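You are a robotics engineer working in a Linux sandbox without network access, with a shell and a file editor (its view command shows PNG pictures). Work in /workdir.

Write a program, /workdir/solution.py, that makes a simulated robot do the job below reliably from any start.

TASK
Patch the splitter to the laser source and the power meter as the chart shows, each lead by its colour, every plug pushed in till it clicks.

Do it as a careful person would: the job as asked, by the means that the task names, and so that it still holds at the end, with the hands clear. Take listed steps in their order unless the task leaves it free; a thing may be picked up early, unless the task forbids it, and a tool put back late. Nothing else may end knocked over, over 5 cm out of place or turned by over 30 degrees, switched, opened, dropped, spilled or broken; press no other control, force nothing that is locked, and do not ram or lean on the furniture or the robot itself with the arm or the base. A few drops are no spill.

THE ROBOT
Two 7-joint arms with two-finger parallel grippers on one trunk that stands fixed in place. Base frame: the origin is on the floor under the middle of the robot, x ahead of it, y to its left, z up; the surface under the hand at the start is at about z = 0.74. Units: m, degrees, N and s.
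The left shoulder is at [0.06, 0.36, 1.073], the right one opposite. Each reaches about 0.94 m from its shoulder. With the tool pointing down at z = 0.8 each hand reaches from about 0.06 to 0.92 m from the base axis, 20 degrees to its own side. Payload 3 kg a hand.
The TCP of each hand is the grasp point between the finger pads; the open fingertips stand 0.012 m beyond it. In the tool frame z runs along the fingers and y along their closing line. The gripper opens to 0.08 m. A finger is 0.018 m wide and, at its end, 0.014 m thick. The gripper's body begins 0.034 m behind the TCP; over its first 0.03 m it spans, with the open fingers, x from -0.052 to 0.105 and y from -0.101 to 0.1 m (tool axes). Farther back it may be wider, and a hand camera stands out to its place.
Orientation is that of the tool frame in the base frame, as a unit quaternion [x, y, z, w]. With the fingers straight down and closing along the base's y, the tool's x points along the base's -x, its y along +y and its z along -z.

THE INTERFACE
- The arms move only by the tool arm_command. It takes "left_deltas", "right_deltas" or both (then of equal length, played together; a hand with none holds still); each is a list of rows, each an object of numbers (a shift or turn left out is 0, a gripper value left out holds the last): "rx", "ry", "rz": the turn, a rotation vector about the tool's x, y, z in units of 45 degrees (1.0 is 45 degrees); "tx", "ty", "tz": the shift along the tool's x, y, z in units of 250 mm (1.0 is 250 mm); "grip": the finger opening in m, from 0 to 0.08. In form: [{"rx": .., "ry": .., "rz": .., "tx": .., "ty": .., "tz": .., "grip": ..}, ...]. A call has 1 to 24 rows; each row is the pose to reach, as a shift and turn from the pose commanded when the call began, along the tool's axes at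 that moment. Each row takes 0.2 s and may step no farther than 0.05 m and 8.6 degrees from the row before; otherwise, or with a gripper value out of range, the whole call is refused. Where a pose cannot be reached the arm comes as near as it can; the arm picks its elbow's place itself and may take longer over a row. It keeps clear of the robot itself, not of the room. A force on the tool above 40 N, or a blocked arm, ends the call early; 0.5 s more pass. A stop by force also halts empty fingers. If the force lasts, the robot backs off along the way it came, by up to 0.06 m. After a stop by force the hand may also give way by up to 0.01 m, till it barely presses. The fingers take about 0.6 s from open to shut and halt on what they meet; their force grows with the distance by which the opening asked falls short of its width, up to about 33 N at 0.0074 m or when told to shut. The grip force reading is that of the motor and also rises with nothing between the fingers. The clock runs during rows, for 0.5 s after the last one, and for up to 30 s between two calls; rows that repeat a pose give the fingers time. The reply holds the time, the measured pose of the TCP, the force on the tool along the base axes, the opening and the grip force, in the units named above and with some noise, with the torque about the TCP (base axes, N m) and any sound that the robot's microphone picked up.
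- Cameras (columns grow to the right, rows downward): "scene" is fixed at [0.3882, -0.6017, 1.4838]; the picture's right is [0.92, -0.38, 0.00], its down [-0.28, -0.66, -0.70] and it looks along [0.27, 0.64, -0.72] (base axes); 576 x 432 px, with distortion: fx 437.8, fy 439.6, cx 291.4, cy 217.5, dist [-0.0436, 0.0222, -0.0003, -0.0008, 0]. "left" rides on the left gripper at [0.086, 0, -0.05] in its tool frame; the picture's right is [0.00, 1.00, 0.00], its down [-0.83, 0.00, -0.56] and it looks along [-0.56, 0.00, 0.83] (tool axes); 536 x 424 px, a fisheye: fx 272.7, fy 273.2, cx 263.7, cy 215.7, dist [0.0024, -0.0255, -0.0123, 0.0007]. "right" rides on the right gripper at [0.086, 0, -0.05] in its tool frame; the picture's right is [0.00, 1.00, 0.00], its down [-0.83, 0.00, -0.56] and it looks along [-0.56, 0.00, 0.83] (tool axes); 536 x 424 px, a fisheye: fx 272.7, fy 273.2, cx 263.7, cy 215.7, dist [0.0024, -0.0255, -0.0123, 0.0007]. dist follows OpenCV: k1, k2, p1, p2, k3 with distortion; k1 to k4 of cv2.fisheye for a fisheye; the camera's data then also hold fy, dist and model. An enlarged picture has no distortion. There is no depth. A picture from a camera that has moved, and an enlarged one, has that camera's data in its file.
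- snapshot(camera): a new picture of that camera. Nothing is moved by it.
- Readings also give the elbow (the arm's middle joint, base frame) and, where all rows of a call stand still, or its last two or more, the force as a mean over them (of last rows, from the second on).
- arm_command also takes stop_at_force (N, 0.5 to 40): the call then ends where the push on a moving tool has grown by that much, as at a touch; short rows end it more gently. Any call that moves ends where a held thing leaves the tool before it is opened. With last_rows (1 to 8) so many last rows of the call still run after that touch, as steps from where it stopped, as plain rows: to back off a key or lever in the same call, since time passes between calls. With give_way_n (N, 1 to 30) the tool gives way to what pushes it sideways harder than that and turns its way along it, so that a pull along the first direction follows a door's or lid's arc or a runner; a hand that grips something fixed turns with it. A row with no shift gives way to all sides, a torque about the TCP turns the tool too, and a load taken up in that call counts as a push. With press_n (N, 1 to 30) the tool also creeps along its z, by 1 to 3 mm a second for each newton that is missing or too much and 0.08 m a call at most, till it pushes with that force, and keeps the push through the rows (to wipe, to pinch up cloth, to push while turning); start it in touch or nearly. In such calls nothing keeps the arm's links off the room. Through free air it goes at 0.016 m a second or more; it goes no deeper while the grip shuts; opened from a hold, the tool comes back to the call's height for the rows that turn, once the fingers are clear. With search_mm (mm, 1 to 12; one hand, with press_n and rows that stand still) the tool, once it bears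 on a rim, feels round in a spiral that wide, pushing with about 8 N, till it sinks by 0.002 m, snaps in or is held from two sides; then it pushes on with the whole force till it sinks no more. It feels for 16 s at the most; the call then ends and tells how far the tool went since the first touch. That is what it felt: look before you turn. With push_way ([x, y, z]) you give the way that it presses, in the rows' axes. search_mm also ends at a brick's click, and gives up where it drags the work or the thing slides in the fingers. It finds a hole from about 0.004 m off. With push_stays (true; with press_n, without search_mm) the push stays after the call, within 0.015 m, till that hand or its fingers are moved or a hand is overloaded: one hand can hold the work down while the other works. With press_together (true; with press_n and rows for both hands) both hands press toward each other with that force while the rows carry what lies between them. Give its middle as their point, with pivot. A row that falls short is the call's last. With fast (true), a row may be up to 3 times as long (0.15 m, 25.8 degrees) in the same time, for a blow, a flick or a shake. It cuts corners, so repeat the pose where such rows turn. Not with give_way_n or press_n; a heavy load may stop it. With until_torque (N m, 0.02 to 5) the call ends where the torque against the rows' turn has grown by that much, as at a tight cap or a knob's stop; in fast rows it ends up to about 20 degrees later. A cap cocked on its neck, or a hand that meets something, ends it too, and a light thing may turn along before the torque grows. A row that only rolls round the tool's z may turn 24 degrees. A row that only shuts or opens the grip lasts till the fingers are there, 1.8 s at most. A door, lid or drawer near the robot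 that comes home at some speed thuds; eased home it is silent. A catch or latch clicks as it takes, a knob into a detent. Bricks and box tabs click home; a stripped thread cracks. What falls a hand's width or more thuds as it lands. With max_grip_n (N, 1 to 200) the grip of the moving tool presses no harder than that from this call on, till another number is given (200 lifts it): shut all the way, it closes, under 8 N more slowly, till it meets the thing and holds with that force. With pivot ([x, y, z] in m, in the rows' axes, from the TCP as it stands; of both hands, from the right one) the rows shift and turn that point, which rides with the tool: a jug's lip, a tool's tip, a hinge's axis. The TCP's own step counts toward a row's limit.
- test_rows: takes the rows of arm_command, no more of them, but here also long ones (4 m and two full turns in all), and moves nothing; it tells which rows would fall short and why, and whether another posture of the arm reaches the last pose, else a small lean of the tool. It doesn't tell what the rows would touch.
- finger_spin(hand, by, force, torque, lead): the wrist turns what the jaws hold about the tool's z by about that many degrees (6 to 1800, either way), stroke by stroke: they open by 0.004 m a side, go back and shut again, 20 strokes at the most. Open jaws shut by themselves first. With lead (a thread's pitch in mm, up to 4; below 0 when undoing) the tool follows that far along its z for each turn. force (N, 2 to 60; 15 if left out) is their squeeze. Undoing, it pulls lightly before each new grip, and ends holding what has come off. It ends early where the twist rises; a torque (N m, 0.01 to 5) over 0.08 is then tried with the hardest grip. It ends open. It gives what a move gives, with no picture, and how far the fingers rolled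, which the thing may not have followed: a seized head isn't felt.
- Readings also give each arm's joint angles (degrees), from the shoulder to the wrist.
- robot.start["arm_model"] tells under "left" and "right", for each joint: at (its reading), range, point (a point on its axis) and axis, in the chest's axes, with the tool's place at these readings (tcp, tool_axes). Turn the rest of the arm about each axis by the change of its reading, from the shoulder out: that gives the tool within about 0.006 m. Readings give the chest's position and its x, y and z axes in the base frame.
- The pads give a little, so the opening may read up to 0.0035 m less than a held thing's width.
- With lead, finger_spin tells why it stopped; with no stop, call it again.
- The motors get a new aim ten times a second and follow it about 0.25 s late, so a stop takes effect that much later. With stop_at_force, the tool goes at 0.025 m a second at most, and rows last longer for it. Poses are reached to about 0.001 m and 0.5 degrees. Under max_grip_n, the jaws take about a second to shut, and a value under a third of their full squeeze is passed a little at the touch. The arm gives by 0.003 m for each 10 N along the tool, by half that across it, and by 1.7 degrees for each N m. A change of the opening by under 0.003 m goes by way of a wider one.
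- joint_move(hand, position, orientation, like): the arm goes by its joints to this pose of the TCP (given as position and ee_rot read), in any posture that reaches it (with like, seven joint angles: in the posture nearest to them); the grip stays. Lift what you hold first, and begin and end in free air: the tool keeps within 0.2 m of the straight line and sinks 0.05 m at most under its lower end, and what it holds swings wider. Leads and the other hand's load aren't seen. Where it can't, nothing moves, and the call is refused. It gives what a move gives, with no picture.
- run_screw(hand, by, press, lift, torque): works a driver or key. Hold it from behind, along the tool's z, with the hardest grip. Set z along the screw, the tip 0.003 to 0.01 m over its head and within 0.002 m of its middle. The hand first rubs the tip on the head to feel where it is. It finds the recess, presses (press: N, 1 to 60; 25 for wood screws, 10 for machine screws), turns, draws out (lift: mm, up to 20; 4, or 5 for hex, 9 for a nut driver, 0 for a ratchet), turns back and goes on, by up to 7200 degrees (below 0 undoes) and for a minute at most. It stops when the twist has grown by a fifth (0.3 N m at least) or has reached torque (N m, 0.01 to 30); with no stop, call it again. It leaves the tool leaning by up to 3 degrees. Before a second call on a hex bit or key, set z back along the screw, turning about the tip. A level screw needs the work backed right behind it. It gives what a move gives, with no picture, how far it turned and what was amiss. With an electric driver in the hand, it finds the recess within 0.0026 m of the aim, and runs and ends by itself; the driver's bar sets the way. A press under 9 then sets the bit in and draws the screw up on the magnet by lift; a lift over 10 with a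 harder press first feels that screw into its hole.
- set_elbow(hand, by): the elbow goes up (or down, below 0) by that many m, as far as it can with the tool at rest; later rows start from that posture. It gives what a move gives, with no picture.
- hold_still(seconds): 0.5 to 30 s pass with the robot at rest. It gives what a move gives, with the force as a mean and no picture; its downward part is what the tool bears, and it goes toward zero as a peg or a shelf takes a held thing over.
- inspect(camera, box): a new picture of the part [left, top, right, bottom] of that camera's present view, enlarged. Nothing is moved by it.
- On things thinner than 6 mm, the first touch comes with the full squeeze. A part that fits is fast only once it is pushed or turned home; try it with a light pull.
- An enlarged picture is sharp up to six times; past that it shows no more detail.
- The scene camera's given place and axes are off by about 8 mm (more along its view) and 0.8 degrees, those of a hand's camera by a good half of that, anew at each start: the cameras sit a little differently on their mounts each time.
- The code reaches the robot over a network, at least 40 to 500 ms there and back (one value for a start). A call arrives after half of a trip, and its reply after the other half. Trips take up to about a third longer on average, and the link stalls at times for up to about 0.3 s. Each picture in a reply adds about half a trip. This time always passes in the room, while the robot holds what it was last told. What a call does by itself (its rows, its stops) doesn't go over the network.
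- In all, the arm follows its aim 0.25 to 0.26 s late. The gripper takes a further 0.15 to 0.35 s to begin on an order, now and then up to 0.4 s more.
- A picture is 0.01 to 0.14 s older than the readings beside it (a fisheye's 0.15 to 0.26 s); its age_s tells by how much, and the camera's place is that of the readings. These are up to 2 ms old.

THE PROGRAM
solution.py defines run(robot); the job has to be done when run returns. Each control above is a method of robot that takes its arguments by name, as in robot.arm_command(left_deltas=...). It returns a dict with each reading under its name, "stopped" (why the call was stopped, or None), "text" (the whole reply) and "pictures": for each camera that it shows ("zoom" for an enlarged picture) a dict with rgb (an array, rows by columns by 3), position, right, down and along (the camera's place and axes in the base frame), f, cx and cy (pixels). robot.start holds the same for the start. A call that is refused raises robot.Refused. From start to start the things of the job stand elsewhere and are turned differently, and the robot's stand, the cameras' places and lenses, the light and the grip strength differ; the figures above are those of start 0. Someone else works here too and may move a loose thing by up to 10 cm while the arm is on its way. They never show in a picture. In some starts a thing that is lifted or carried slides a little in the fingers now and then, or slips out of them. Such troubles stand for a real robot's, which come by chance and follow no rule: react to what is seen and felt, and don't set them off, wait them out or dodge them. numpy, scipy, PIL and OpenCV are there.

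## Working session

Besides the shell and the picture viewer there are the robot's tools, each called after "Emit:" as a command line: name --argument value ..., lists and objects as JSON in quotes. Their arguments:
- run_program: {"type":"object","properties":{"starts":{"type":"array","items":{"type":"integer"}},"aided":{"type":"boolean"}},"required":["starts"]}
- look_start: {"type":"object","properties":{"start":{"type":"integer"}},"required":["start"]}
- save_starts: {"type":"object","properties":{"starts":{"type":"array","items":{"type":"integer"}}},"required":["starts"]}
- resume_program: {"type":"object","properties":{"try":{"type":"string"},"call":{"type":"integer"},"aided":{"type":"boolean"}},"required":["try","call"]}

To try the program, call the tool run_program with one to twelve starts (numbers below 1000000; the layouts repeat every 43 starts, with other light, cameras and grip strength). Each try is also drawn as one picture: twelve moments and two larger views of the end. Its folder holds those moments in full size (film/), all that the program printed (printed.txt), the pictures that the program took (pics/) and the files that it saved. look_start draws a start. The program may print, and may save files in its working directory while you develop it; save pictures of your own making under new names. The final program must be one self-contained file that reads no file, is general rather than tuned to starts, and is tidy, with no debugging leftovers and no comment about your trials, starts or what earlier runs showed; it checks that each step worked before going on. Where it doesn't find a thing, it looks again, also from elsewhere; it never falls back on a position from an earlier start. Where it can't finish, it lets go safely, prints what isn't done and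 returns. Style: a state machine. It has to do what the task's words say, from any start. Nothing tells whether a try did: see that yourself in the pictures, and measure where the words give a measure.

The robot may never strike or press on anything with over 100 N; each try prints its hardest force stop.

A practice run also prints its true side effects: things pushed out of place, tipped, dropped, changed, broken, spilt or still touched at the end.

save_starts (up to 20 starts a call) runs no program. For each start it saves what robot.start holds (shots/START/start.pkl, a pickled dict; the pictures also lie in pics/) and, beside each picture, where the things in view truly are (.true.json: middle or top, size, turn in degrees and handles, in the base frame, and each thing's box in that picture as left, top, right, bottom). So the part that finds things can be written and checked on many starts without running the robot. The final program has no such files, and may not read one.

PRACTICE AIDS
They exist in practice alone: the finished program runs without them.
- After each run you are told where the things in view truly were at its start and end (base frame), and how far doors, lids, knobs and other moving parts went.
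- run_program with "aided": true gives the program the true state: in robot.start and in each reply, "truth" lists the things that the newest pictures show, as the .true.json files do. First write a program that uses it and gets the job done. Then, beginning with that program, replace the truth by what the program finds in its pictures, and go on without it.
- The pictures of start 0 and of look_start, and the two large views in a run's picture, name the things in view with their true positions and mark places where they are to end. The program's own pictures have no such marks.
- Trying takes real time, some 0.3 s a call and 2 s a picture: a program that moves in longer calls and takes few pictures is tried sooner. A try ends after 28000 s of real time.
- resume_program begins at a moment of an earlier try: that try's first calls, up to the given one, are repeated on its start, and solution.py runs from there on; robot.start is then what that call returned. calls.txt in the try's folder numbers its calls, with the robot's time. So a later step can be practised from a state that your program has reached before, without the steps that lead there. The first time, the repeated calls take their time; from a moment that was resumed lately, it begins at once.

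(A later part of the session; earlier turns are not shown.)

View /workdir/tmp/a.png

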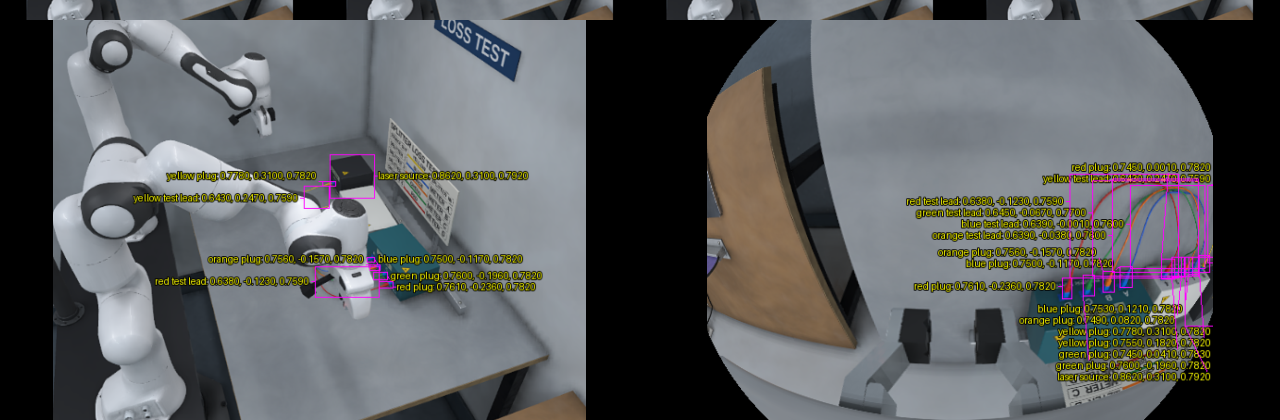

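```bash
cd /workdir && ls && wc -l src/*.py && cat src/a_head.py src/f_arms.py
```

```text
ba0.py
dev.py
e1.py
e2.py
e3.py
e4.py
e5.py
e6.py
e7.py
e8.py
e9.py
ed.py
geo.py
mont.py
off.py
pics
q1.py
q2.py
q3.py
q4.py
q5.py
q6.py
q7.py
q8.py
rep.py
resume.py
runs
shots
solution.py
src
start0
stats.py
t1.py
t10.py
t11.py
t12.py
t13.py
t14.py
t15.py
t16.py
t2.py
t3.py
t4.py
t5.py
t6.py
t7.py
t8.py
t9.py
tmp
xlib.py
   46 src/a_head.py
  163 src/b_geom.py
  230 src/c_sockets.py
  218 src/d_plugs.py
   70 src/e_chart.py
  193 src/f_arms.py
  113 src/g_grips.py
  492 src/h_job.py
 1525 total
"""Patch a splitter to a laser source and a power meter as the wall chart shows.

The hand cameras are calibrated on the sockets and the chart is read. Then, plug by plug, a
state machine surveys the bench, picks a plug, lines it up with its socket by sight and pushes
it in till it clicks. Units are m, degrees and N, in the robot's base frame.
"""
import itertools
from collections import Counter
from dataclasses import dataclass, field, replace
from enum import Enum, auto

import cv2
import numpy as np
from scipy.optimize import least_squares, linear_sum_assignment
from scipy.spatial.transform import Rotation

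MM = 0.001
UP = np.array([0.0, 0.0, 1.0])
HANDS = ("left", "right")
SIDE = {"left": 1.0, "right": -1.0}
BENCH_Z = 0.74
WALL_X = 0.98

# A socket is a blue flange round a square mouth (half sizes), at a fixed height over the bench.
SOCKET_HEIGHT = 42.0 * MM
MOUTH = (5.8 * MM, 5.0 * MM)
FLANGE = (11.7 * MM, 6.85 * MM)
# How far behind the mouth the flange's outline is seen: where a side of it shows, and where not.
FLANGE_DEPTHS = (2.0 * MM, 0.3 * MM)

# A plug along its axis, from its middle: tip, nose, blue grip, coloured body, boot.
TIP, NOSE_END, GRIP_END, BODY_END, BOOT_END = MM * np.array([29.0, 18.5, 5.7, -7.5, -28.0])
PLUG_TOP = 3.5 * MM
PLUG_HEIGHT = 7.4 * MM
BOOT_RADII = (2.05 * MM, 3.6 * MM)
# Ranges of hue: the leads' colours, and the lighter blue of every plug's front part.
LEAD_HUES = {"red": (-15, 9), "orange": (9, 31), "yellow": (31, 65), "green": (105, 165),
             "blue": (216, 245)}
FRONT_HUES = (200, 216)

# The tool leans back by TILT to hold a plug, which then lies GRIP_DROP under the TCP.
TILT = 20.0
GRIP_DROP = 10.0 * MM
HAND_YAWS = (-150.0, 100.0)
EASY_POSTURE = [0.0, 10.0, 0.0, 120.0, 0.0, 50.0, 0.0]
TRIES_PER_SOCKET = 8


# --------------------------------------------------------------------------- arms and cameras

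class Trouble(Exception):
    """A step did not work; the text says why."""


class Camera:
    """A hand camera: its given mount on the tool, the error of that, and its lens."""

    def __init__(self, picture):
        self.lens = picture
        self.gain = grey_gain(picture["rgb"], grey_gain(picture["rgb"], np.ones(3), 0.4), 0.15)
        self.error = np.zeros(6)
        self.socket_z = BENCH_Z + SOCKET_HEIGHT
        self.offsets, self.turns = [], []

    def note_mount(self, picture, position, axes):
        """Average the given mount over the pictures: the joints' play differs between them."""
        given = np.array([picture["right"], picture["down"], picture["along"]]).T
        self.offsets.append(axes.T @ (picture["position"] - position))
        self.turns.append(axes.T @ given)
        self.offset = np.mean(self.offsets, axis=0)
        self.axes = Rotation.from_matrix(self.turns).mean().as_matrix()

    def true_offset(self):
        return self.offset + self.axes @ self.error[:3]

    def tool_pose(self, view):
        """Where the tool was when the view was taken."""
        axes = view.given_axes @ self.axes.T
        return view.given_position - axes @ self.offset, axes

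    def window(self, points, position, axes):
        """The part of the fisheye picture that holds these points."""
        local = ((np.asarray(points) - position) @ axes - self.true_offset()) @ self.axes
        radius = np.maximum(np.hypot(local[:, 0], local[:, 1]), 1e-9)
        angle = np.minimum(np.arctan2(radius, local[:, 2]), 1.1)
        bent = angle * np.polyval([*self.lens["dist"][::-1], 1.0], angle ** 2)
        pixels = local[:, :2] * (bent / radius)[:, None] * self.lens["f"]
        pixels += [self.lens["cx"], self.lens["cy"]]
        size = np.array(self.lens["rgb"].shape[1::-1])
        middle = np.clip((pixels.min(0) + pixels.max(0)) / 2, 40, size - 40)
        low = np.maximum(np.minimum(pixels.min(0), middle - 36), 0)
        high = np.minimum(np.maximum(pixels.max(0), middle + 36), size - 1)
        return [int(v) for v in (*low, *high)]


class Arm:
    """What is known of one arm: its commanded pose, its last readings and its camera."""

    def __init__(self, name, start):
        self.name = name
        self.read(start)
        self.position, self.axes = self.measured_position, self.measured_axes
        self.camera = Camera(start["pictures"][name])
        self.camera.note_mount(start["pictures"][name], self.position, self.axes)

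    def read(self, reply):
        self.measured_position = np.array(reply[self.name + "_position"])
        self.measured_axes = Rotation.from_quat(reply[self.name + "_ee_rot"]).as_matrix()
        self.force = np.array(reply[self.name + "_contact_force"])
        self.gap = reply[self.name + "_finger_gap"]
        self.joints = reply[self.name + "_joint angles"]

    def pose(self):
        return self.measured_position, self.measured_axes

    def path(self, waypoints, step):
        """Poses no more than a row apart, from the commanded pose through the waypoints."""
        poses, (position, axes) = [], (self.position, self.axes)
        for goal, goal_axes in waypoints:
            turn = Rotation.from_matrix(axes.T @ goal_axes).as_rotvec()
            count = max(np.linalg.norm(goal - position) / step,
                        np.degrees(np.linalg.norm(turn)) / np.clip(step * 250, 3, 8), 1)
            for share in np.linspace(0, 1, int(np.ceil(count - 1e-6)) + 1)[1:]:
                poses.append((position + share * (goal - position),
                              axes @ Rotation.from_rotvec(share * turn).as_matrix()))
            poses.append(poses[-1])
            position, axes = poses[-1]
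        return poses

    def row(self, position, axes):
        shift = self.axes.T @ (position - self.position) / 0.25
        turn = Rotation.from_matrix(self.axes.T @ axes).as_rotvec(degrees=True) / 45
        return dict(zip(("tx", "ty", "tz", "rx", "ry", "rz"), map(float, (*shift, *turn))))

    def arrived(self, pose, stopped):
        """Follow the commanded pose: it is the goal, or about the measured pose if that is far off."""
        slip = Rotation.from_matrix(pose[1].T @ self.measured_axes).as_rotvec()
        loaded = np.linalg.norm(self.force) > 2.5
        lost = stopped or (np.linalg.norm(self.measured_position - pose[0]) > 3 * MM and not loaded)
        share = 1.0 if lost else 0.0 if loaded else 0.25
        self.position = pose[0] + share * (self.measured_position - pose[0])
        self.axes = pose[1] @ Rotation.from_rotvec(share * slip).as_matrix()


class Rig:
    """The robot's controls, in terms of poses in the base frame."""

    def __init__(self, robot):
        self.robot = robot
        self.arms = {name: Arm(name, robot.start) for name in HANDS}
        self.clicks = 0
        self.settled = True

    def take(self, reply):
        for arm in self.arms.values():
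            arm.read(reply)
        self.clicks += any(word in str(reply.get("heard")) for word in ("snap", "click"))
        return reply

    def move(self, goals, step=0.04, grip=None, **options):
        """Move hands through their waypoints together; tell whether the move was stopped."""
        paths = {name: self.arms[name].path(waypoints, step) for name, waypoints in goals.items()}
        length = max(map(len, paths.values()))
        for first in range(0, length, 24):
            poses = {name: (path + path[-1:] * length)[first:min(first + 24, length)]
                     for name, path in paths.items()}
            rows = {name + "_deltas": [self.arms[name].row(*pose) for pose in part]
                    for name, part in poses.items()}
            for name, opening in (grip or {}).items():
                rows[name + "_deltas"][0]["grip"] = opening
            stopped = bool(self.take(self.robot.arm_command(**rows, **options))["stopped"])
            self.settled = False
            for name, part in poses.items():
                self.arms[name].arrived(part[-1], stopped)
            if stopped:
                return True
        return False

    def reaches(self, hand, poses):
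        """Whether the hand could go through these poses, one after the other."""
        rows = [self.arms[hand].row(*pose) for pose in poses]
        return "fall short" not in self.robot.test_rows(**{hand + "_deltas": rows})["text"]

    def shift(self, hand, offset, **options):
        arm = self.arms[hand]
        return self.move({hand: [(arm.position + offset, arm.axes)]}, **options)

    def go(self, hand, *poses, **options):
        """Move so that the measured pose becomes each of these; a stop is trouble."""
        arm = self.arms[hand]
        lag = (arm.position - arm.measured_position, arm.measured_axes.T @ arm.axes)
        if self.move({hand: [(position + lag[0], axes @ lag[1]) for position, axes in poses]}, **options):
            raise Trouble(f"the {hand} hand was stopped on its way")

    def touch_down(self, hand, pose):
        """Go down to about this pose, the last of the way slowly, till the fingertips touch; then ease off."""
        arm = self.arms[hand]
        for height, step in ((2 * MM, 2 * MM), (-5 * MM, 0.7 * MM)):
            goal = pose[0] + height * UP + arm.position - arm.measured_position
            if self.move({hand: [(goal, pose[1])]}, step=step, stop_at_force=3):
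                break
        self.shift(hand, 0.7 * MM * UP)

    def feel_in(self, hand, way):
        """Press this way, feeling round for the hole if the tip bears on its rim."""
        arm = self.arms[hand]
        self.take(self.robot.arm_command(**{hand + "_deltas": [{}, {}]}, press_n=11, search_mm=5,
                                         push_way=(way @ arm.axes).tolist()))
        arm.position, arm.axes = arm.pose()
        self.settled = False

    def untwist(self, hand):
        """A shoulder that has wound itself up would end at its joints' stops: bring the elbow back on top."""
        arm = self.arms[hand]
        if abs(arm.joints[2]) > 55:
            orientation = Rotation.from_matrix(arm.axes).as_quat()
            self.take(self.robot.joint_move(hand=hand, position=arm.position.tolist(),
                                            orientation=orientation.tolist(), like=EASY_POSTURE))
            self.settled = False

    def set_fingers(self, hand, opening):
        self.take(self.robot.arm_command(**{hand + "_deltas": [{"grip": opening}]}))
        self.settled = False

    def look(self, hand, points):
        """An enlarged picture round these points."""
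        if not self.settled:
            self.take(self.robot.hold_still(seconds=0.5))
            self.settled = True
        arm = self.arms[hand]
        box = arm.camera.window(points, arm.measured_position, arm.measured_axes)
        picture = self.robot.inspect(camera=hand, box=box)["pictures"]["zoom"]
        arm.camera.note_mount(picture, arm.measured_position, arm.measured_axes)
        return View(picture, arm.camera)

    def view_pose(self, hand, target, distance, elevation, bearing, axes):
        """The tool's pose that sets the camera at this distance and angle from the target."""
        eye = target - distance * frame(bearing, -elevation)[:, 0]
        return eye - axes @ self.arms[hand].camera.true_offset(), axes
```

```bash
cd /workdir && cat src/h_job.py
```

```text
# --------------------------------------------------------------------------- the job

class State(Enum):
    FIND_BOXES = auto()
    CALIBRATE = auto()
    READ_CHART = auto()
    SURVEY = auto()
    CHOOSE = auto()
    PICK = auto()
    LAY_DOWN = auto()
    CARRY = auto()
    ALIGN = auto()
    PUSH = auto()
    RELEASE = auto()
    CHECK = auto()
    RECOVER = auto()
    PARK = auto()
    DONE = auto()


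@dataclass
class Task:
    """One plug on its way to one socket. If another hand must insert it, it is handed on via the bench."""
    plug: Plug
    box: Box
    label: str
    grip: Grip
    hand: str
    inserter: str
    misses: int = 0


class Job:
    """The state machine: each state is a method that gives the next state, or raises Trouble."""

    def __init__(self, robot):
        self.rig = Rig(robot)
        self.boxes = make_boxes()
        self.labels, self.chart = {}, {}
        self.views, self.plugs = [], []
        self.task = None
        self.held = None  # the plug between the fingers, and the tool's pose when it was there
        self.tries, self.tried_grips = Counter(), []
        self.stalls = 0
        self.unconfirmed = []

    def run(self):
        state = State.FIND_BOXES
        while state is not State.DONE:
            try:
                state = getattr(self, state.name.lower())()
            except (Trouble, self.rig.robot.Refused) as trouble:
                print(f"{state.name}: {trouble}")
                self.stalls += 1
                state = State.DONE if state is State.PARK else State.RECOVER
        self.report()

    # ----------------------------------------------------------------------- helpers

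    def bench(self, hand):
        return self.rig.arms[hand].camera.socket_z - SOCKET_HEIGHT

    def box_of(self, label):
        return next(box for box in self.boxes.values() if label in box.offsets)

    def open_labels(self):
        return [label for box in self.boxes.values() for label in box.empty()]

    def rest_pose(self, hand):
        return np.array([0.55, 0.42 * SIDE[hand], 0.99]), tool_axes(0, 0)

    def raise_hands(self):
        """Bring the fingertips over the tops of the boxes."""
        low = {hand: [(arm.position - arm.axes[:, 2] * (0.88 - arm.position[2]), arm.axes)]
               for hand, arm in self.rig.arms.items() if arm.position[2] < 0.865}
        if low:
            self.rig.move(low, step=0.02)

    def locate_boxes(self, views):
        """Bring the boxes' poses up to date, each from the nearest view that shows it."""
        sockets = {id(view): find_sockets(view, view.camera.socket_z) for view in views}
        for box in self.boxes.values():
            for view in sorted(views, key=lambda view: np.linalg.norm(view.project(box.middle) - view.size / 2)):
                if box.locate(view, sockets[id(view)]):
                    break

    def measure_box(self, hand, box):
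        """Refine a box's pose from close by; give the view, or None if no empty socket showed in it."""
        self.rig.move({hand: [self.rig.view_pose(hand, box.middle, 0.23, 32, 0, tool_axes(0, TILT))]})
        view = self.rig.look(hand, box.front(0.05))
        fits = box.measure(view, view.camera.socket_z, (35 if len(box.offsets) == 1 else 18) * MM)
        box.adjust(fits)
        return view if fits else None

    def held_plug(self):
        plug, pose = self.held
        return plug.carried(pose, self.rig.arms[self.task.hand].pose())

    def measure_held(self):
        """Look at the plug between the fingers; it may have slid in them."""
        arm, guess = self.rig.arms[self.task.hand], self.held_plug()
        if arm.gap < 4 * MM:
            raise Trouble("the plug has left the fingers")
        span = guess.centre + lattice([-0.033, 0.032], [-0.012, 0.012], [-0.009, 0.009]) @ guess.axes().T
        plug = fit_held_plug(self.rig.look(arm.name, span), guess)
        if plug is None:
            raise Trouble(f"no {guess.colour} plug is seen between the fingers")
        self.held = plug, arm.pose()
        return plug

    def check_hold(self):
        """The plug must lie level enough, and deep enough in the fingers, to be pushed home."""
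        plug, (position, axes) = self.measure_held(), self.rig.arms[self.task.hand].pose()
        tilt = np.degrees(np.arcsin(axes[:, 2] @ plug.axes()[:, 0]))
        if not 14 < tilt < 29 or (position - plug.centre) @ plug.axes()[:, 2] > 13.5 * MM:
            raise Trouble(f"the {plug.colour} plug lies badly in the fingers")

    def pose_at_socket(self, back, left=0.0, up=0.0):
        """The tool's pose for the plug's tip to stand so far from the socket's mouth, pointing at it."""
        box, pose = self.task.box, self.rig.arms[self.task.hand].pose()
        tip = box.socket(self.task.label) + frame(box.yaw) @ [-back, left, up]
        return self.held_plug().tool_pose_for(pose, tip, box.yaw, 0.0)

    # ----------------------------------------------------------------------- getting ready

    def find_boxes(self):
        """Sweep along the back of the bench till all three fronts are found."""
        self.boxes, self.labels = make_boxes(), {}
        back = 0.04 * (self.stalls % 3)
        self.rig.move({hand: [(np.array([0.56 - back, y, 0.98 + back]), tool_axes(0, TILT))]
                       for hand, y in zip(HANDS, (0.14, -0.22))})
        z = BENCH_Z + SOCKET_HEIGHT
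        for hand, y in (("left", 0.02), ("right", -0.24), ("left", 0.24), ("right", -0.08), ("right", -0.4)):
            missing = [box for box in self.boxes.values() if box.middle is None]
            if missing:
                view = self.rig.look(hand, lattice([0.72, 0.84], [y - 0.2, y + 0.2], [z]))
                sockets = find_sockets(view, z)
                for box in missing:
                    box.locate(view, sockets)
        if any(box.middle is None for box in self.boxes.values()):
            raise Trouble("not all three instruments are seen")
        return State.CALIBRATE

    def calibrate(self):
        """Each hand looks at a row of sockets from six poses, which shows how its camera is mounted."""
        own = {"left": self.boxes["splitter"], "right": self.boxes["meter"]}
        views = {hand: [] for hand in HANDS}
        for distance, elevation, bearing, *lean in (
                (0.21, 45, 0, 0, 0, 0), (0.21, 38, -20, -40, 10, 0), (0.22, 38, 0, 0, 10, 22),
                (0.21, 38, 20, 40, 10, 0), (0.25, 26, 0, 0, 30, -22), (0.22, 28, 0, 0, 20, 0)):
            self.rig.move({hand: [self.rig.view_pose(hand, box.middle + [0, 0.03 * SIDE[hand], 0], distance,
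                                                     elevation, bearing, tool_axes(*lean))]
                           for hand, box in own.items()})
            for hand, box in own.items():
                views[hand].append(self.rig.look(hand, box.front(0.04)))
        for hand, box in own.items():
            if fit_mount(self.rig.arms[hand].camera, views[hand], box) > 0.35 * MM:
                raise Trouble(f"the {hand} camera's views of the {box.name} don't agree")
            self.labels.update({label: socket_label(views[hand][-1], box, label) for label in box.offsets})
        return State.READ_CHART

    def read_chart(self):
        """The left hand takes a close look at the source while the right one reads the chart."""
        source, y = self.boxes["source"], self.boxes["splitter"].middle[1] - 0.04
        back = 0.04 * (self.stalls % 3)
        self.rig.move({"left": [(np.array([0.68, source.middle[1], 0.9]), tool_axes(0, TILT))],
                       "right": [(np.array([0.58 - back, y - 0.08, 0.98]), tool_axes(0, 55))]})
        view = self.measure_box("left", source)
        if view is None:
            raise Trouble("the source's socket is not seen")
        self.labels.update({label: socket_label(view, source, label) for label in source.offsets})
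        view = self.rig.look("right", lattice([WALL_X], [y - 0.27 - back, y + 0.27 + back], [0.85, 1.15]))
        self.chart = all(self.labels.values()) and read_chart(view, self.labels)
        if not self.chart:
            raise Trouble("the chart can't be read")
        self.stalls = 0
        return State.SURVEY

    # ----------------------------------------------------------------------- one plug

    def survey(self):
        """Look the bench over from above; after a stall, from farther back or farther out."""
        if not self.open_labels():
            return State.CHECK
        back, out = ((0.0, 0.0), (0.1, 0.0), (0.0, 0.12), (-0.08, -0.04))[self.stalls % 4]
        self.raise_hands()
        middles = {hand: SIDE[hand] * (0.22 + out) - 0.04 for hand in HANDS}
        self.rig.move({hand: [(np.array([0.586 - back, y, 0.99]), tool_axes(0, 0))] for hand, y in middles.items()},
                      grip=dict.fromkeys(HANDS, 0.018))
        for hand in HANDS:
            self.rig.untwist(hand)
        self.views = [
            self.rig.look(hand, lattice([0.47 - back, 0.83], y + way * np.array([-0.04, 0.27]), [BENCH_Z]))
            for hand, y in middles.items() for way in (-1, 1)]
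        self.locate_boxes(self.views)
        plugs = [plug for view in self.views
                 for plug in find_plugs(view, view.camera.socket_z - SOCKET_HEIGHT + 6 * MM)
                 if not self.is_plugged_in(plug)]
        self.plugs = distinct(plugs)
        return State.CHOOSE

    def is_plugged_in(self, plug):
        """Whether this sighting is of a plug in a socket, or of a blue part of a box."""
        raised = plug.view.at_height(plug.view.project(plug.at(NOSE_END)), plug.view.camera.socket_z + PLUG_TOP)
        for box in self.boxes.values():
            for label in box.offsets:
                ahead, left, _ = (raised - box.socket(label)) @ frame(box.yaw)
                length = 0.045 if box.plugged.get(label) == plug.colour else 0.015
                if abs(left) < 0.015 and -length < ahead < 0.015:
                    return True
        return any(box.encloses(plug.centre[None], 0) for box in self.boxes.values())

    def order_cost(self, plug, label):
        """Finish a lead once begun, go from the middle outward, and don't cross a lead's two ends."""
        ends = [end for end, colour in self.chart.items() if colour == plug.colour and end != label]
        y, goal = plug.centre[1], self.box_of(label).socket(label)[1]
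        cost = 4 * abs(y + 0.1) + 0.8 * self.tries[label]
        if ends[0] not in self.open_labels():
            return cost - 2.5
        for other in self.plugs:
            if other.colour == plug.colour and other is not plug:
                way = np.sign(y - other.centre[1])
                cost += 4 * (way * (goal - self.box_of(ends[0]).socket(ends[0])[1]) < 0)
                cost += 2 * (way * (goal - other.centre[1]) < 0.04) + 2 * abs(goal - y)
        return cost

    def choose(self):
        """Take the cheapest pair of plug and socket, and a hand that reaches them."""
        labels = [label for label in self.open_labels() if self.tries[label] < TRIES_PER_SOCKET]
        if not labels:
            return State.CHECK
        options = []
        for plug in self.plugs:
            for label in labels:
                grips = self.grips_for(plug, label, BENCH_Z) if self.chart[label] == plug.colour else []
                if grips:
                    options.append((grips[0].cost + self.order_cost(plug, label), plug, label, grips))
        for _, plug, label, grips in sorted(options, key=lambda option: option[0]):
            box = self.box_of(label)
            near_first = sorted(HANDS, key=lambda hand: -SIDE[hand] * (box.socket(label) + plug.centre)[1])
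            inserters = [hand for hand in near_first if self.reaches_socket(hand, box, label)]
            for hand in sorted(near_first, key=lambda hand: hand not in inserters) if inserters else ():
                grip = self.reachable_grip(hand, grips)
                if grip:
                    self.task = Task(plug, box, label, grip, hand, hand if hand in inserters else inserters[0])
                    return State.PICK
        raise Trouble("no plug for the empty sockets is seen where a hand can take it")

    def grips_for(self, plug, label, bench):
        boxes = self.boxes.values()
        return plan_grips(plug, boxes, bench, foremost_hold(self.box_of(label), label, boxes), self.tried_grips)

    def reaches_socket(self, hand, box, label):
        return self.rig.reaches(hand, [pushing_pose(box, label, along) for along in (-0.08, -0.03, 0.01)])

    def reachable_grip(self, hand, grips):
        tested = []
        for grip in grips:
            if len(tested) < 4 and all(abs(grip.yaw - yaw) > 15 for yaw in tested):
                tested.append(grip.yaw)
                if self.rig.reaches(hand, [grip.pose(BENCH_Z, back) for back in (0.12, -0.005)]):
                    return grip
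        return None

    def pick(self):
        """Look at the plug from close by, go down round it till the fingertips touch, and shut them."""
        task, rig = self.task, self.rig
        hand, arm, bench = task.hand, rig.arms[task.hand], self.bench(task.hand)
        self.tries[task.label] += 1
        idle = next(other for other in HANDS if other != hand)
        eye = rig.view_pose(hand, task.plug.centre, 0.21, 90 - TILT, task.grip.yaw, tool_axes(task.grip.yaw, -10))
        rig.move({hand: [eye], idle: [self.rest_pose(idle)]})
        for reach in (0.07, 0.18):
            task.plug = plug = self.sight_plug(reach)
            grips = self.grips_for(plug, task.label, bench)
            if grips and grips[0].cost < 5:
                break
        task.grip = grip = self.reachable_grip(hand, grips)
        if grip is None:
            raise Trouble(f"the {plug.colour} plug can't be taken where it lies")
        self.tried_grips.append(grip)
        self.grasp()
        if grip.along < BOOT_END:
            return State.LAY_DOWN
        rig.go(hand, (arm.measured_position + 3 * MM * UP - heading(self.held[0].yaw)[0] * cover_ahead(plug, grip.along),
                      arm.measured_axes), step=0.01)
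        square = 7.4 * MM < arm.gap < 9.4 * MM
        return State.CARRY if grip.fit_to_insert and square and hand == task.inserter else State.LAY_DOWN

    def sight_plug(self, reach):
        """Find the chosen plug again in a view that reaches so far back along its cable."""
        task = self.task
        span = lattice([-reach, 0.05], [-0.75 * reach, 0.75 * reach], [0])
        view = self.rig.look(task.hand, task.plug.centre + span @ task.plug.axes().T)
        plugs = [plug for plug in find_plugs(view, self.bench(task.hand) + PLUG_HEIGHT)
                 if plug.colour == task.plug.colour and not self.is_plugged_in(plug)
                 and np.linalg.norm(plug.centre - task.plug.centre) < 0.025]
        if not plugs:
            raise Trouble(f"the {task.plug.colour} plug is no longer where it was")
        return max(plugs, key=lambda plug: plug.score)

    def grasp(self):
        task, rig = self.task, self.rig
        hand, plug, grip, arm, bench = task.hand, task.plug, task.grip, rig.arms[task.hand], self.bench(task.hand)
        rig.move({hand: [grip.pose(bench, 0.115)]}, step=0.02, grip={hand: grip.opening})
        rig.go(hand, grip.pose(bench, 0.016), step=0.01, stop_at_force=8)
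        rig.touch_down(hand, grip.pose(bench))
        rig.set_fingers(hand, 0.0)
        if arm.gap < (1 * MM if grip.along < BOOT_END else 3 * MM):
            raise Trouble(f"the fingers missed the {plug.colour} lead")
        yaw = plug.yaw + wrap(2 * (grip.yaw - plug.yaw)) / 2
        centre = arm.measured_position - heading(yaw)[0] * ((arm.measured_position - plug.centre) @ plug.axes()[:, 0])
        centre[2] = bench + PLUG_TOP
        self.held = Plug(plug.colour, centre, yaw), arm.pose()

    def lay_down(self):
        """Put the plug where it can be taken well; a lead held by its cable is drawn away from the boxes."""
        task, rig = self.task, self.rig
        hand, arm, bench = task.hand, rig.arms[task.hand], self.bench(task.hand)
        if task.grip.along < BOOT_END:
            away = -heading(task.plug.yaw)[0] - [1.0, 0.0, 0.0]
            away *= 0.08 / max(np.linalg.norm(away), 1.0)
            rig.shift(hand, away + 2 * MM * UP, step=0.01, stop_at_force=6)
        else:
            plug, (position, axes) = self.held_plug(), arm.pose()
            grip_yaw = np.degrees(np.arctan2(-axes[0, 1], axes[1, 1]))
            turn = np.clip(np.clip(wrap(plug.yaw), -15, 15) - wrap(plug.yaw), *(np.array(HAND_YAWS) - grip_yaw))
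            anchors = [box.socket(label) for box in self.boxes.values()
                       for label, colour in box.plugged.items() if colour == plug.colour]
            goal_y = plug.centre[1] if hand == task.inserter else 0.02 * SIDE[task.inserter]
            places = free_places(plug, self.views, self.boxes.values(), anchors[0] if anchors else None, goal_y)
            for place in places[:200:10]:
                grip = replace(task.grip, yaw=grip_yaw + turn, point=place + heading(plug.yaw + turn)[0] * task.grip.along)
                if rig.reaches(hand, [grip.pose(bench)]) and rig.reaches(task.inserter, [grip.pose(bench)]):
                    break
            else:
                raise Trouble("no place to lay the plug is in reach")
            low, low_axes = grip.pose(bench)
            high = bench + 0.1
            rig.go(hand, (np.array([*position[:2], high]), axes), (np.array([*low[:2], high]), low_axes), step=0.02)
            rig.go(hand, (low + 0.018 * UP, low_axes), step=0.01, stop_at_force=8)
            rig.touch_down(hand, (low, low_axes))
        self.let_go()
        return State.SURVEY

    def let_go(self):
        self.rig.set_fingers(self.task.hand, 0.018)
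        self.held = None
        self.raise_hands()

    def carry(self):
        """Bring the plug in front of its socket, high enough to see the row of sockets under it."""
        task, rig = self.task, self.rig
        arm = rig.arms[task.hand]
        goal = self.pose_at_socket(0.06, up=0.052)
        rig.go(task.hand, (np.array([*arm.measured_position[:2], goal[0][2]]), arm.measured_axes), step=0.015)
        self.check_hold()
        goal = self.pose_at_socket(0.06, up=0.052)
        start = arm.measured_position
        line = start + np.linspace(0, 1, 12)[:, None] * (goal[0] - start)
        bow = 0.0
        while any(box.encloses(line - [bow, 0, 0] - 0.015 * UP, 0.035) for box in self.boxes.values()):
            bow += 0.01
        turned = [(start - [bow, 0, 0], arm.measured_axes), (goal[0] - [bow, 0, 0], goal[1])] if bow else []
        rig.go(task.hand, *turned, goal, step=0.02)
        for margin in (0.05, 0.15):
            view = rig.look(task.hand, task.box.front(margin))
            if task.box.locate(view, find_sockets(view, view.camera.socket_z)):
                return State.ALIGN
        raise Trouble(f"the {task.box.name} is not seen where it was")

    def sight_socket(self):
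        """Measure the socket from close by, past the plug's cable on one side or the other."""
        task, box = self.task, self.task.box
        for left in (0.02, -0.02, 0.0):
            self.rig.go(task.hand, self.pose_at_socket(0.018, left * SIDE[task.hand], 0.036), step=0.015)
            span = box.socket(task.label) + lattice([0], [-0.035, 0.035], [-0.015, 0.015]) @ frame(box.yaw).T
            view = self.rig.look(task.hand, span)
            socket = box.measure(view, view.camera.socket_z, 12 * MM).get(task.label)
            if socket:
                if len(box.empty()) == 1 or abs(socket.yaw - box.yaw) > 2:
                    box.yaw = socket.yaw
                box.middle = box.middle + socket.centre - box.socket(task.label)
                return
        raise Trouble(f"socket {task.label} is not seen")

    def align(self):
        """Close in on the socket's mouth, correcting by sight after every step."""
        task, box = self.task, self.task.box
        self.sight_socket()
        self.check_hold()
        aim = np.array([0.0, 0.3 * MM])
        self.rig.go(task.hand, self.pose_at_socket(0.012, *aim), step=0.01, stop_at_force=6)
        for count in range(7):
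            miss = (self.measure_held().at(TIP) - box.socket(task.label)) @ frame(box.yaw)
            if miss[0] > -6.5 * MM and np.abs(miss[1:] - aim).max() < (0.5 + 0.1 * count) * MM:
                return State.PUSH
            self.rig.go(task.hand, self.pose_at_socket(max(5 - count, 3) * MM, *aim), step=0.004)
        raise Trouble(f"the plug can't be lined up with socket {task.label}")

    def depth(self):
        box = self.task.box
        return (self.held_plug().at(TIP) - box.socket(self.task.label)) @ heading(box.yaw)[0]

    def push(self):
        """Feel the nose into the mouth, then push on in short steps till the latch clicks."""
        task, rig = self.task, self.rig
        arm, ahead, clicks = rig.arms[task.hand], heading(task.box.yaw)[0], rig.clicks
        rig.shift(task.hand, ahead * (6 * MM - self.depth()), step=0.001, stop_at_force=5)
        while (rig.clicks == clicks and 2.5 * MM < self.depth() < 0.02 and -arm.force @ ahead < 11
               and arm.gap > 4 * MM):
            rig.shift(task.hand, ahead * 2 * MM)
        if rig.clicks == clicks and arm.gap > 4 * MM:
            rig.feel_in(task.hand, ahead)
        if rig.clicks > clicks:
            return State.RELEASE
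        depth = self.depth()
        print(f"PUSH: no click at socket {task.label}, {depth / MM:.0f} mm past its mouth")
        rig.shift(task.hand, -ahead * (depth + 0.018), step=0.004, stop_at_force=15)
        task.misses += 1
        if task.misses > 1:
            raise Trouble(f"the plug doesn't go into socket {task.label}")
        return State.CARRY

    def release(self):
        """Let go, and see that the plug stays home."""
        task, box = self.task, self.task.box
        self.let_go()
        box.plugged[task.label] = task.plug.colour
        self.stalls = 0
        self.confirm(task.hand, box, [task.label])
        return State.SURVEY

    def confirm(self, hand, box, labels):
        """Look at plugged sockets, again from the sides if need be; give those that are not seen right."""
        for bearing in (0, 20, -20):
            target = np.mean([box.socket(label) for label in labels], axis=0)
            self.rig.move({hand: [self.rig.view_pose(hand, target, 0.22, 42, box.yaw + bearing, tool_axes(box.yaw, 5))]})
            span = [box.socket(label) + lattice([-0.035, 0.01], [-0.035, 0.035], [0]) for label in labels]
            view = self.rig.look(hand, np.vstack(span))
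            labels = [label for label in labels if not is_seated(view, box, label, box.plugged[label])]
            if not labels:
                break
        else:
            sockets = find_sockets(view, view.camera.socket_z)
            for label in replace(box, plugged={}).match(sockets, 12 * MM):
                if label in labels:
                    print(f"socket {label} is empty again")
                    del box.plugged[label]
        return [label for label in labels if label in box.plugged]

    # ----------------------------------------------------------------------- ending

    def check(self):
        """Go over every plugged socket once more."""
        self.raise_hands()
        before, self.unconfirmed = len(self.open_labels()), []
        for box in self.boxes.values():
            hand, idle = HANDS if box.middle[1] > -0.04 else HANDS[::-1]
            if box.plugged:
                self.rig.move({idle: [self.rest_pose(idle)]})
                self.unconfirmed += self.confirm(hand, box, list(box.plugged))
        return State.SURVEY if len(self.open_labels()) > before else State.PARK

    def recover(self):
        """Put down what is held, get clear, and begin again from a look at the bench."""
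        if self.held and self.rig.arms[self.task.hand].gap > 3 * MM and self.stalls < 9:
            return State.LAY_DOWN
        if self.task:
            self.let_go()
        if self.stalls >= 9:
            return State.PARK
        return State.SURVEY if self.chart else State.FIND_BOXES

    def park(self):
        self.raise_hands()
        self.rig.move({hand: [self.rest_pose(hand)] for hand in HANDS})
        return State.DONE

    def report(self):
        if self.open_labels():
            print("Not done: no plug in socket", ", ".join(self.open_labels()))
        if self.unconfirmed:
            print("Clicked, but not seen to be home: socket", ", ".join(self.unconfirmed))
        if not self.open_labels() and not self.unconfirmed:
            print("All five leads are patched; every plug clicked and is seen to be home.")


def run(robot):
    Job(robot).run()
```

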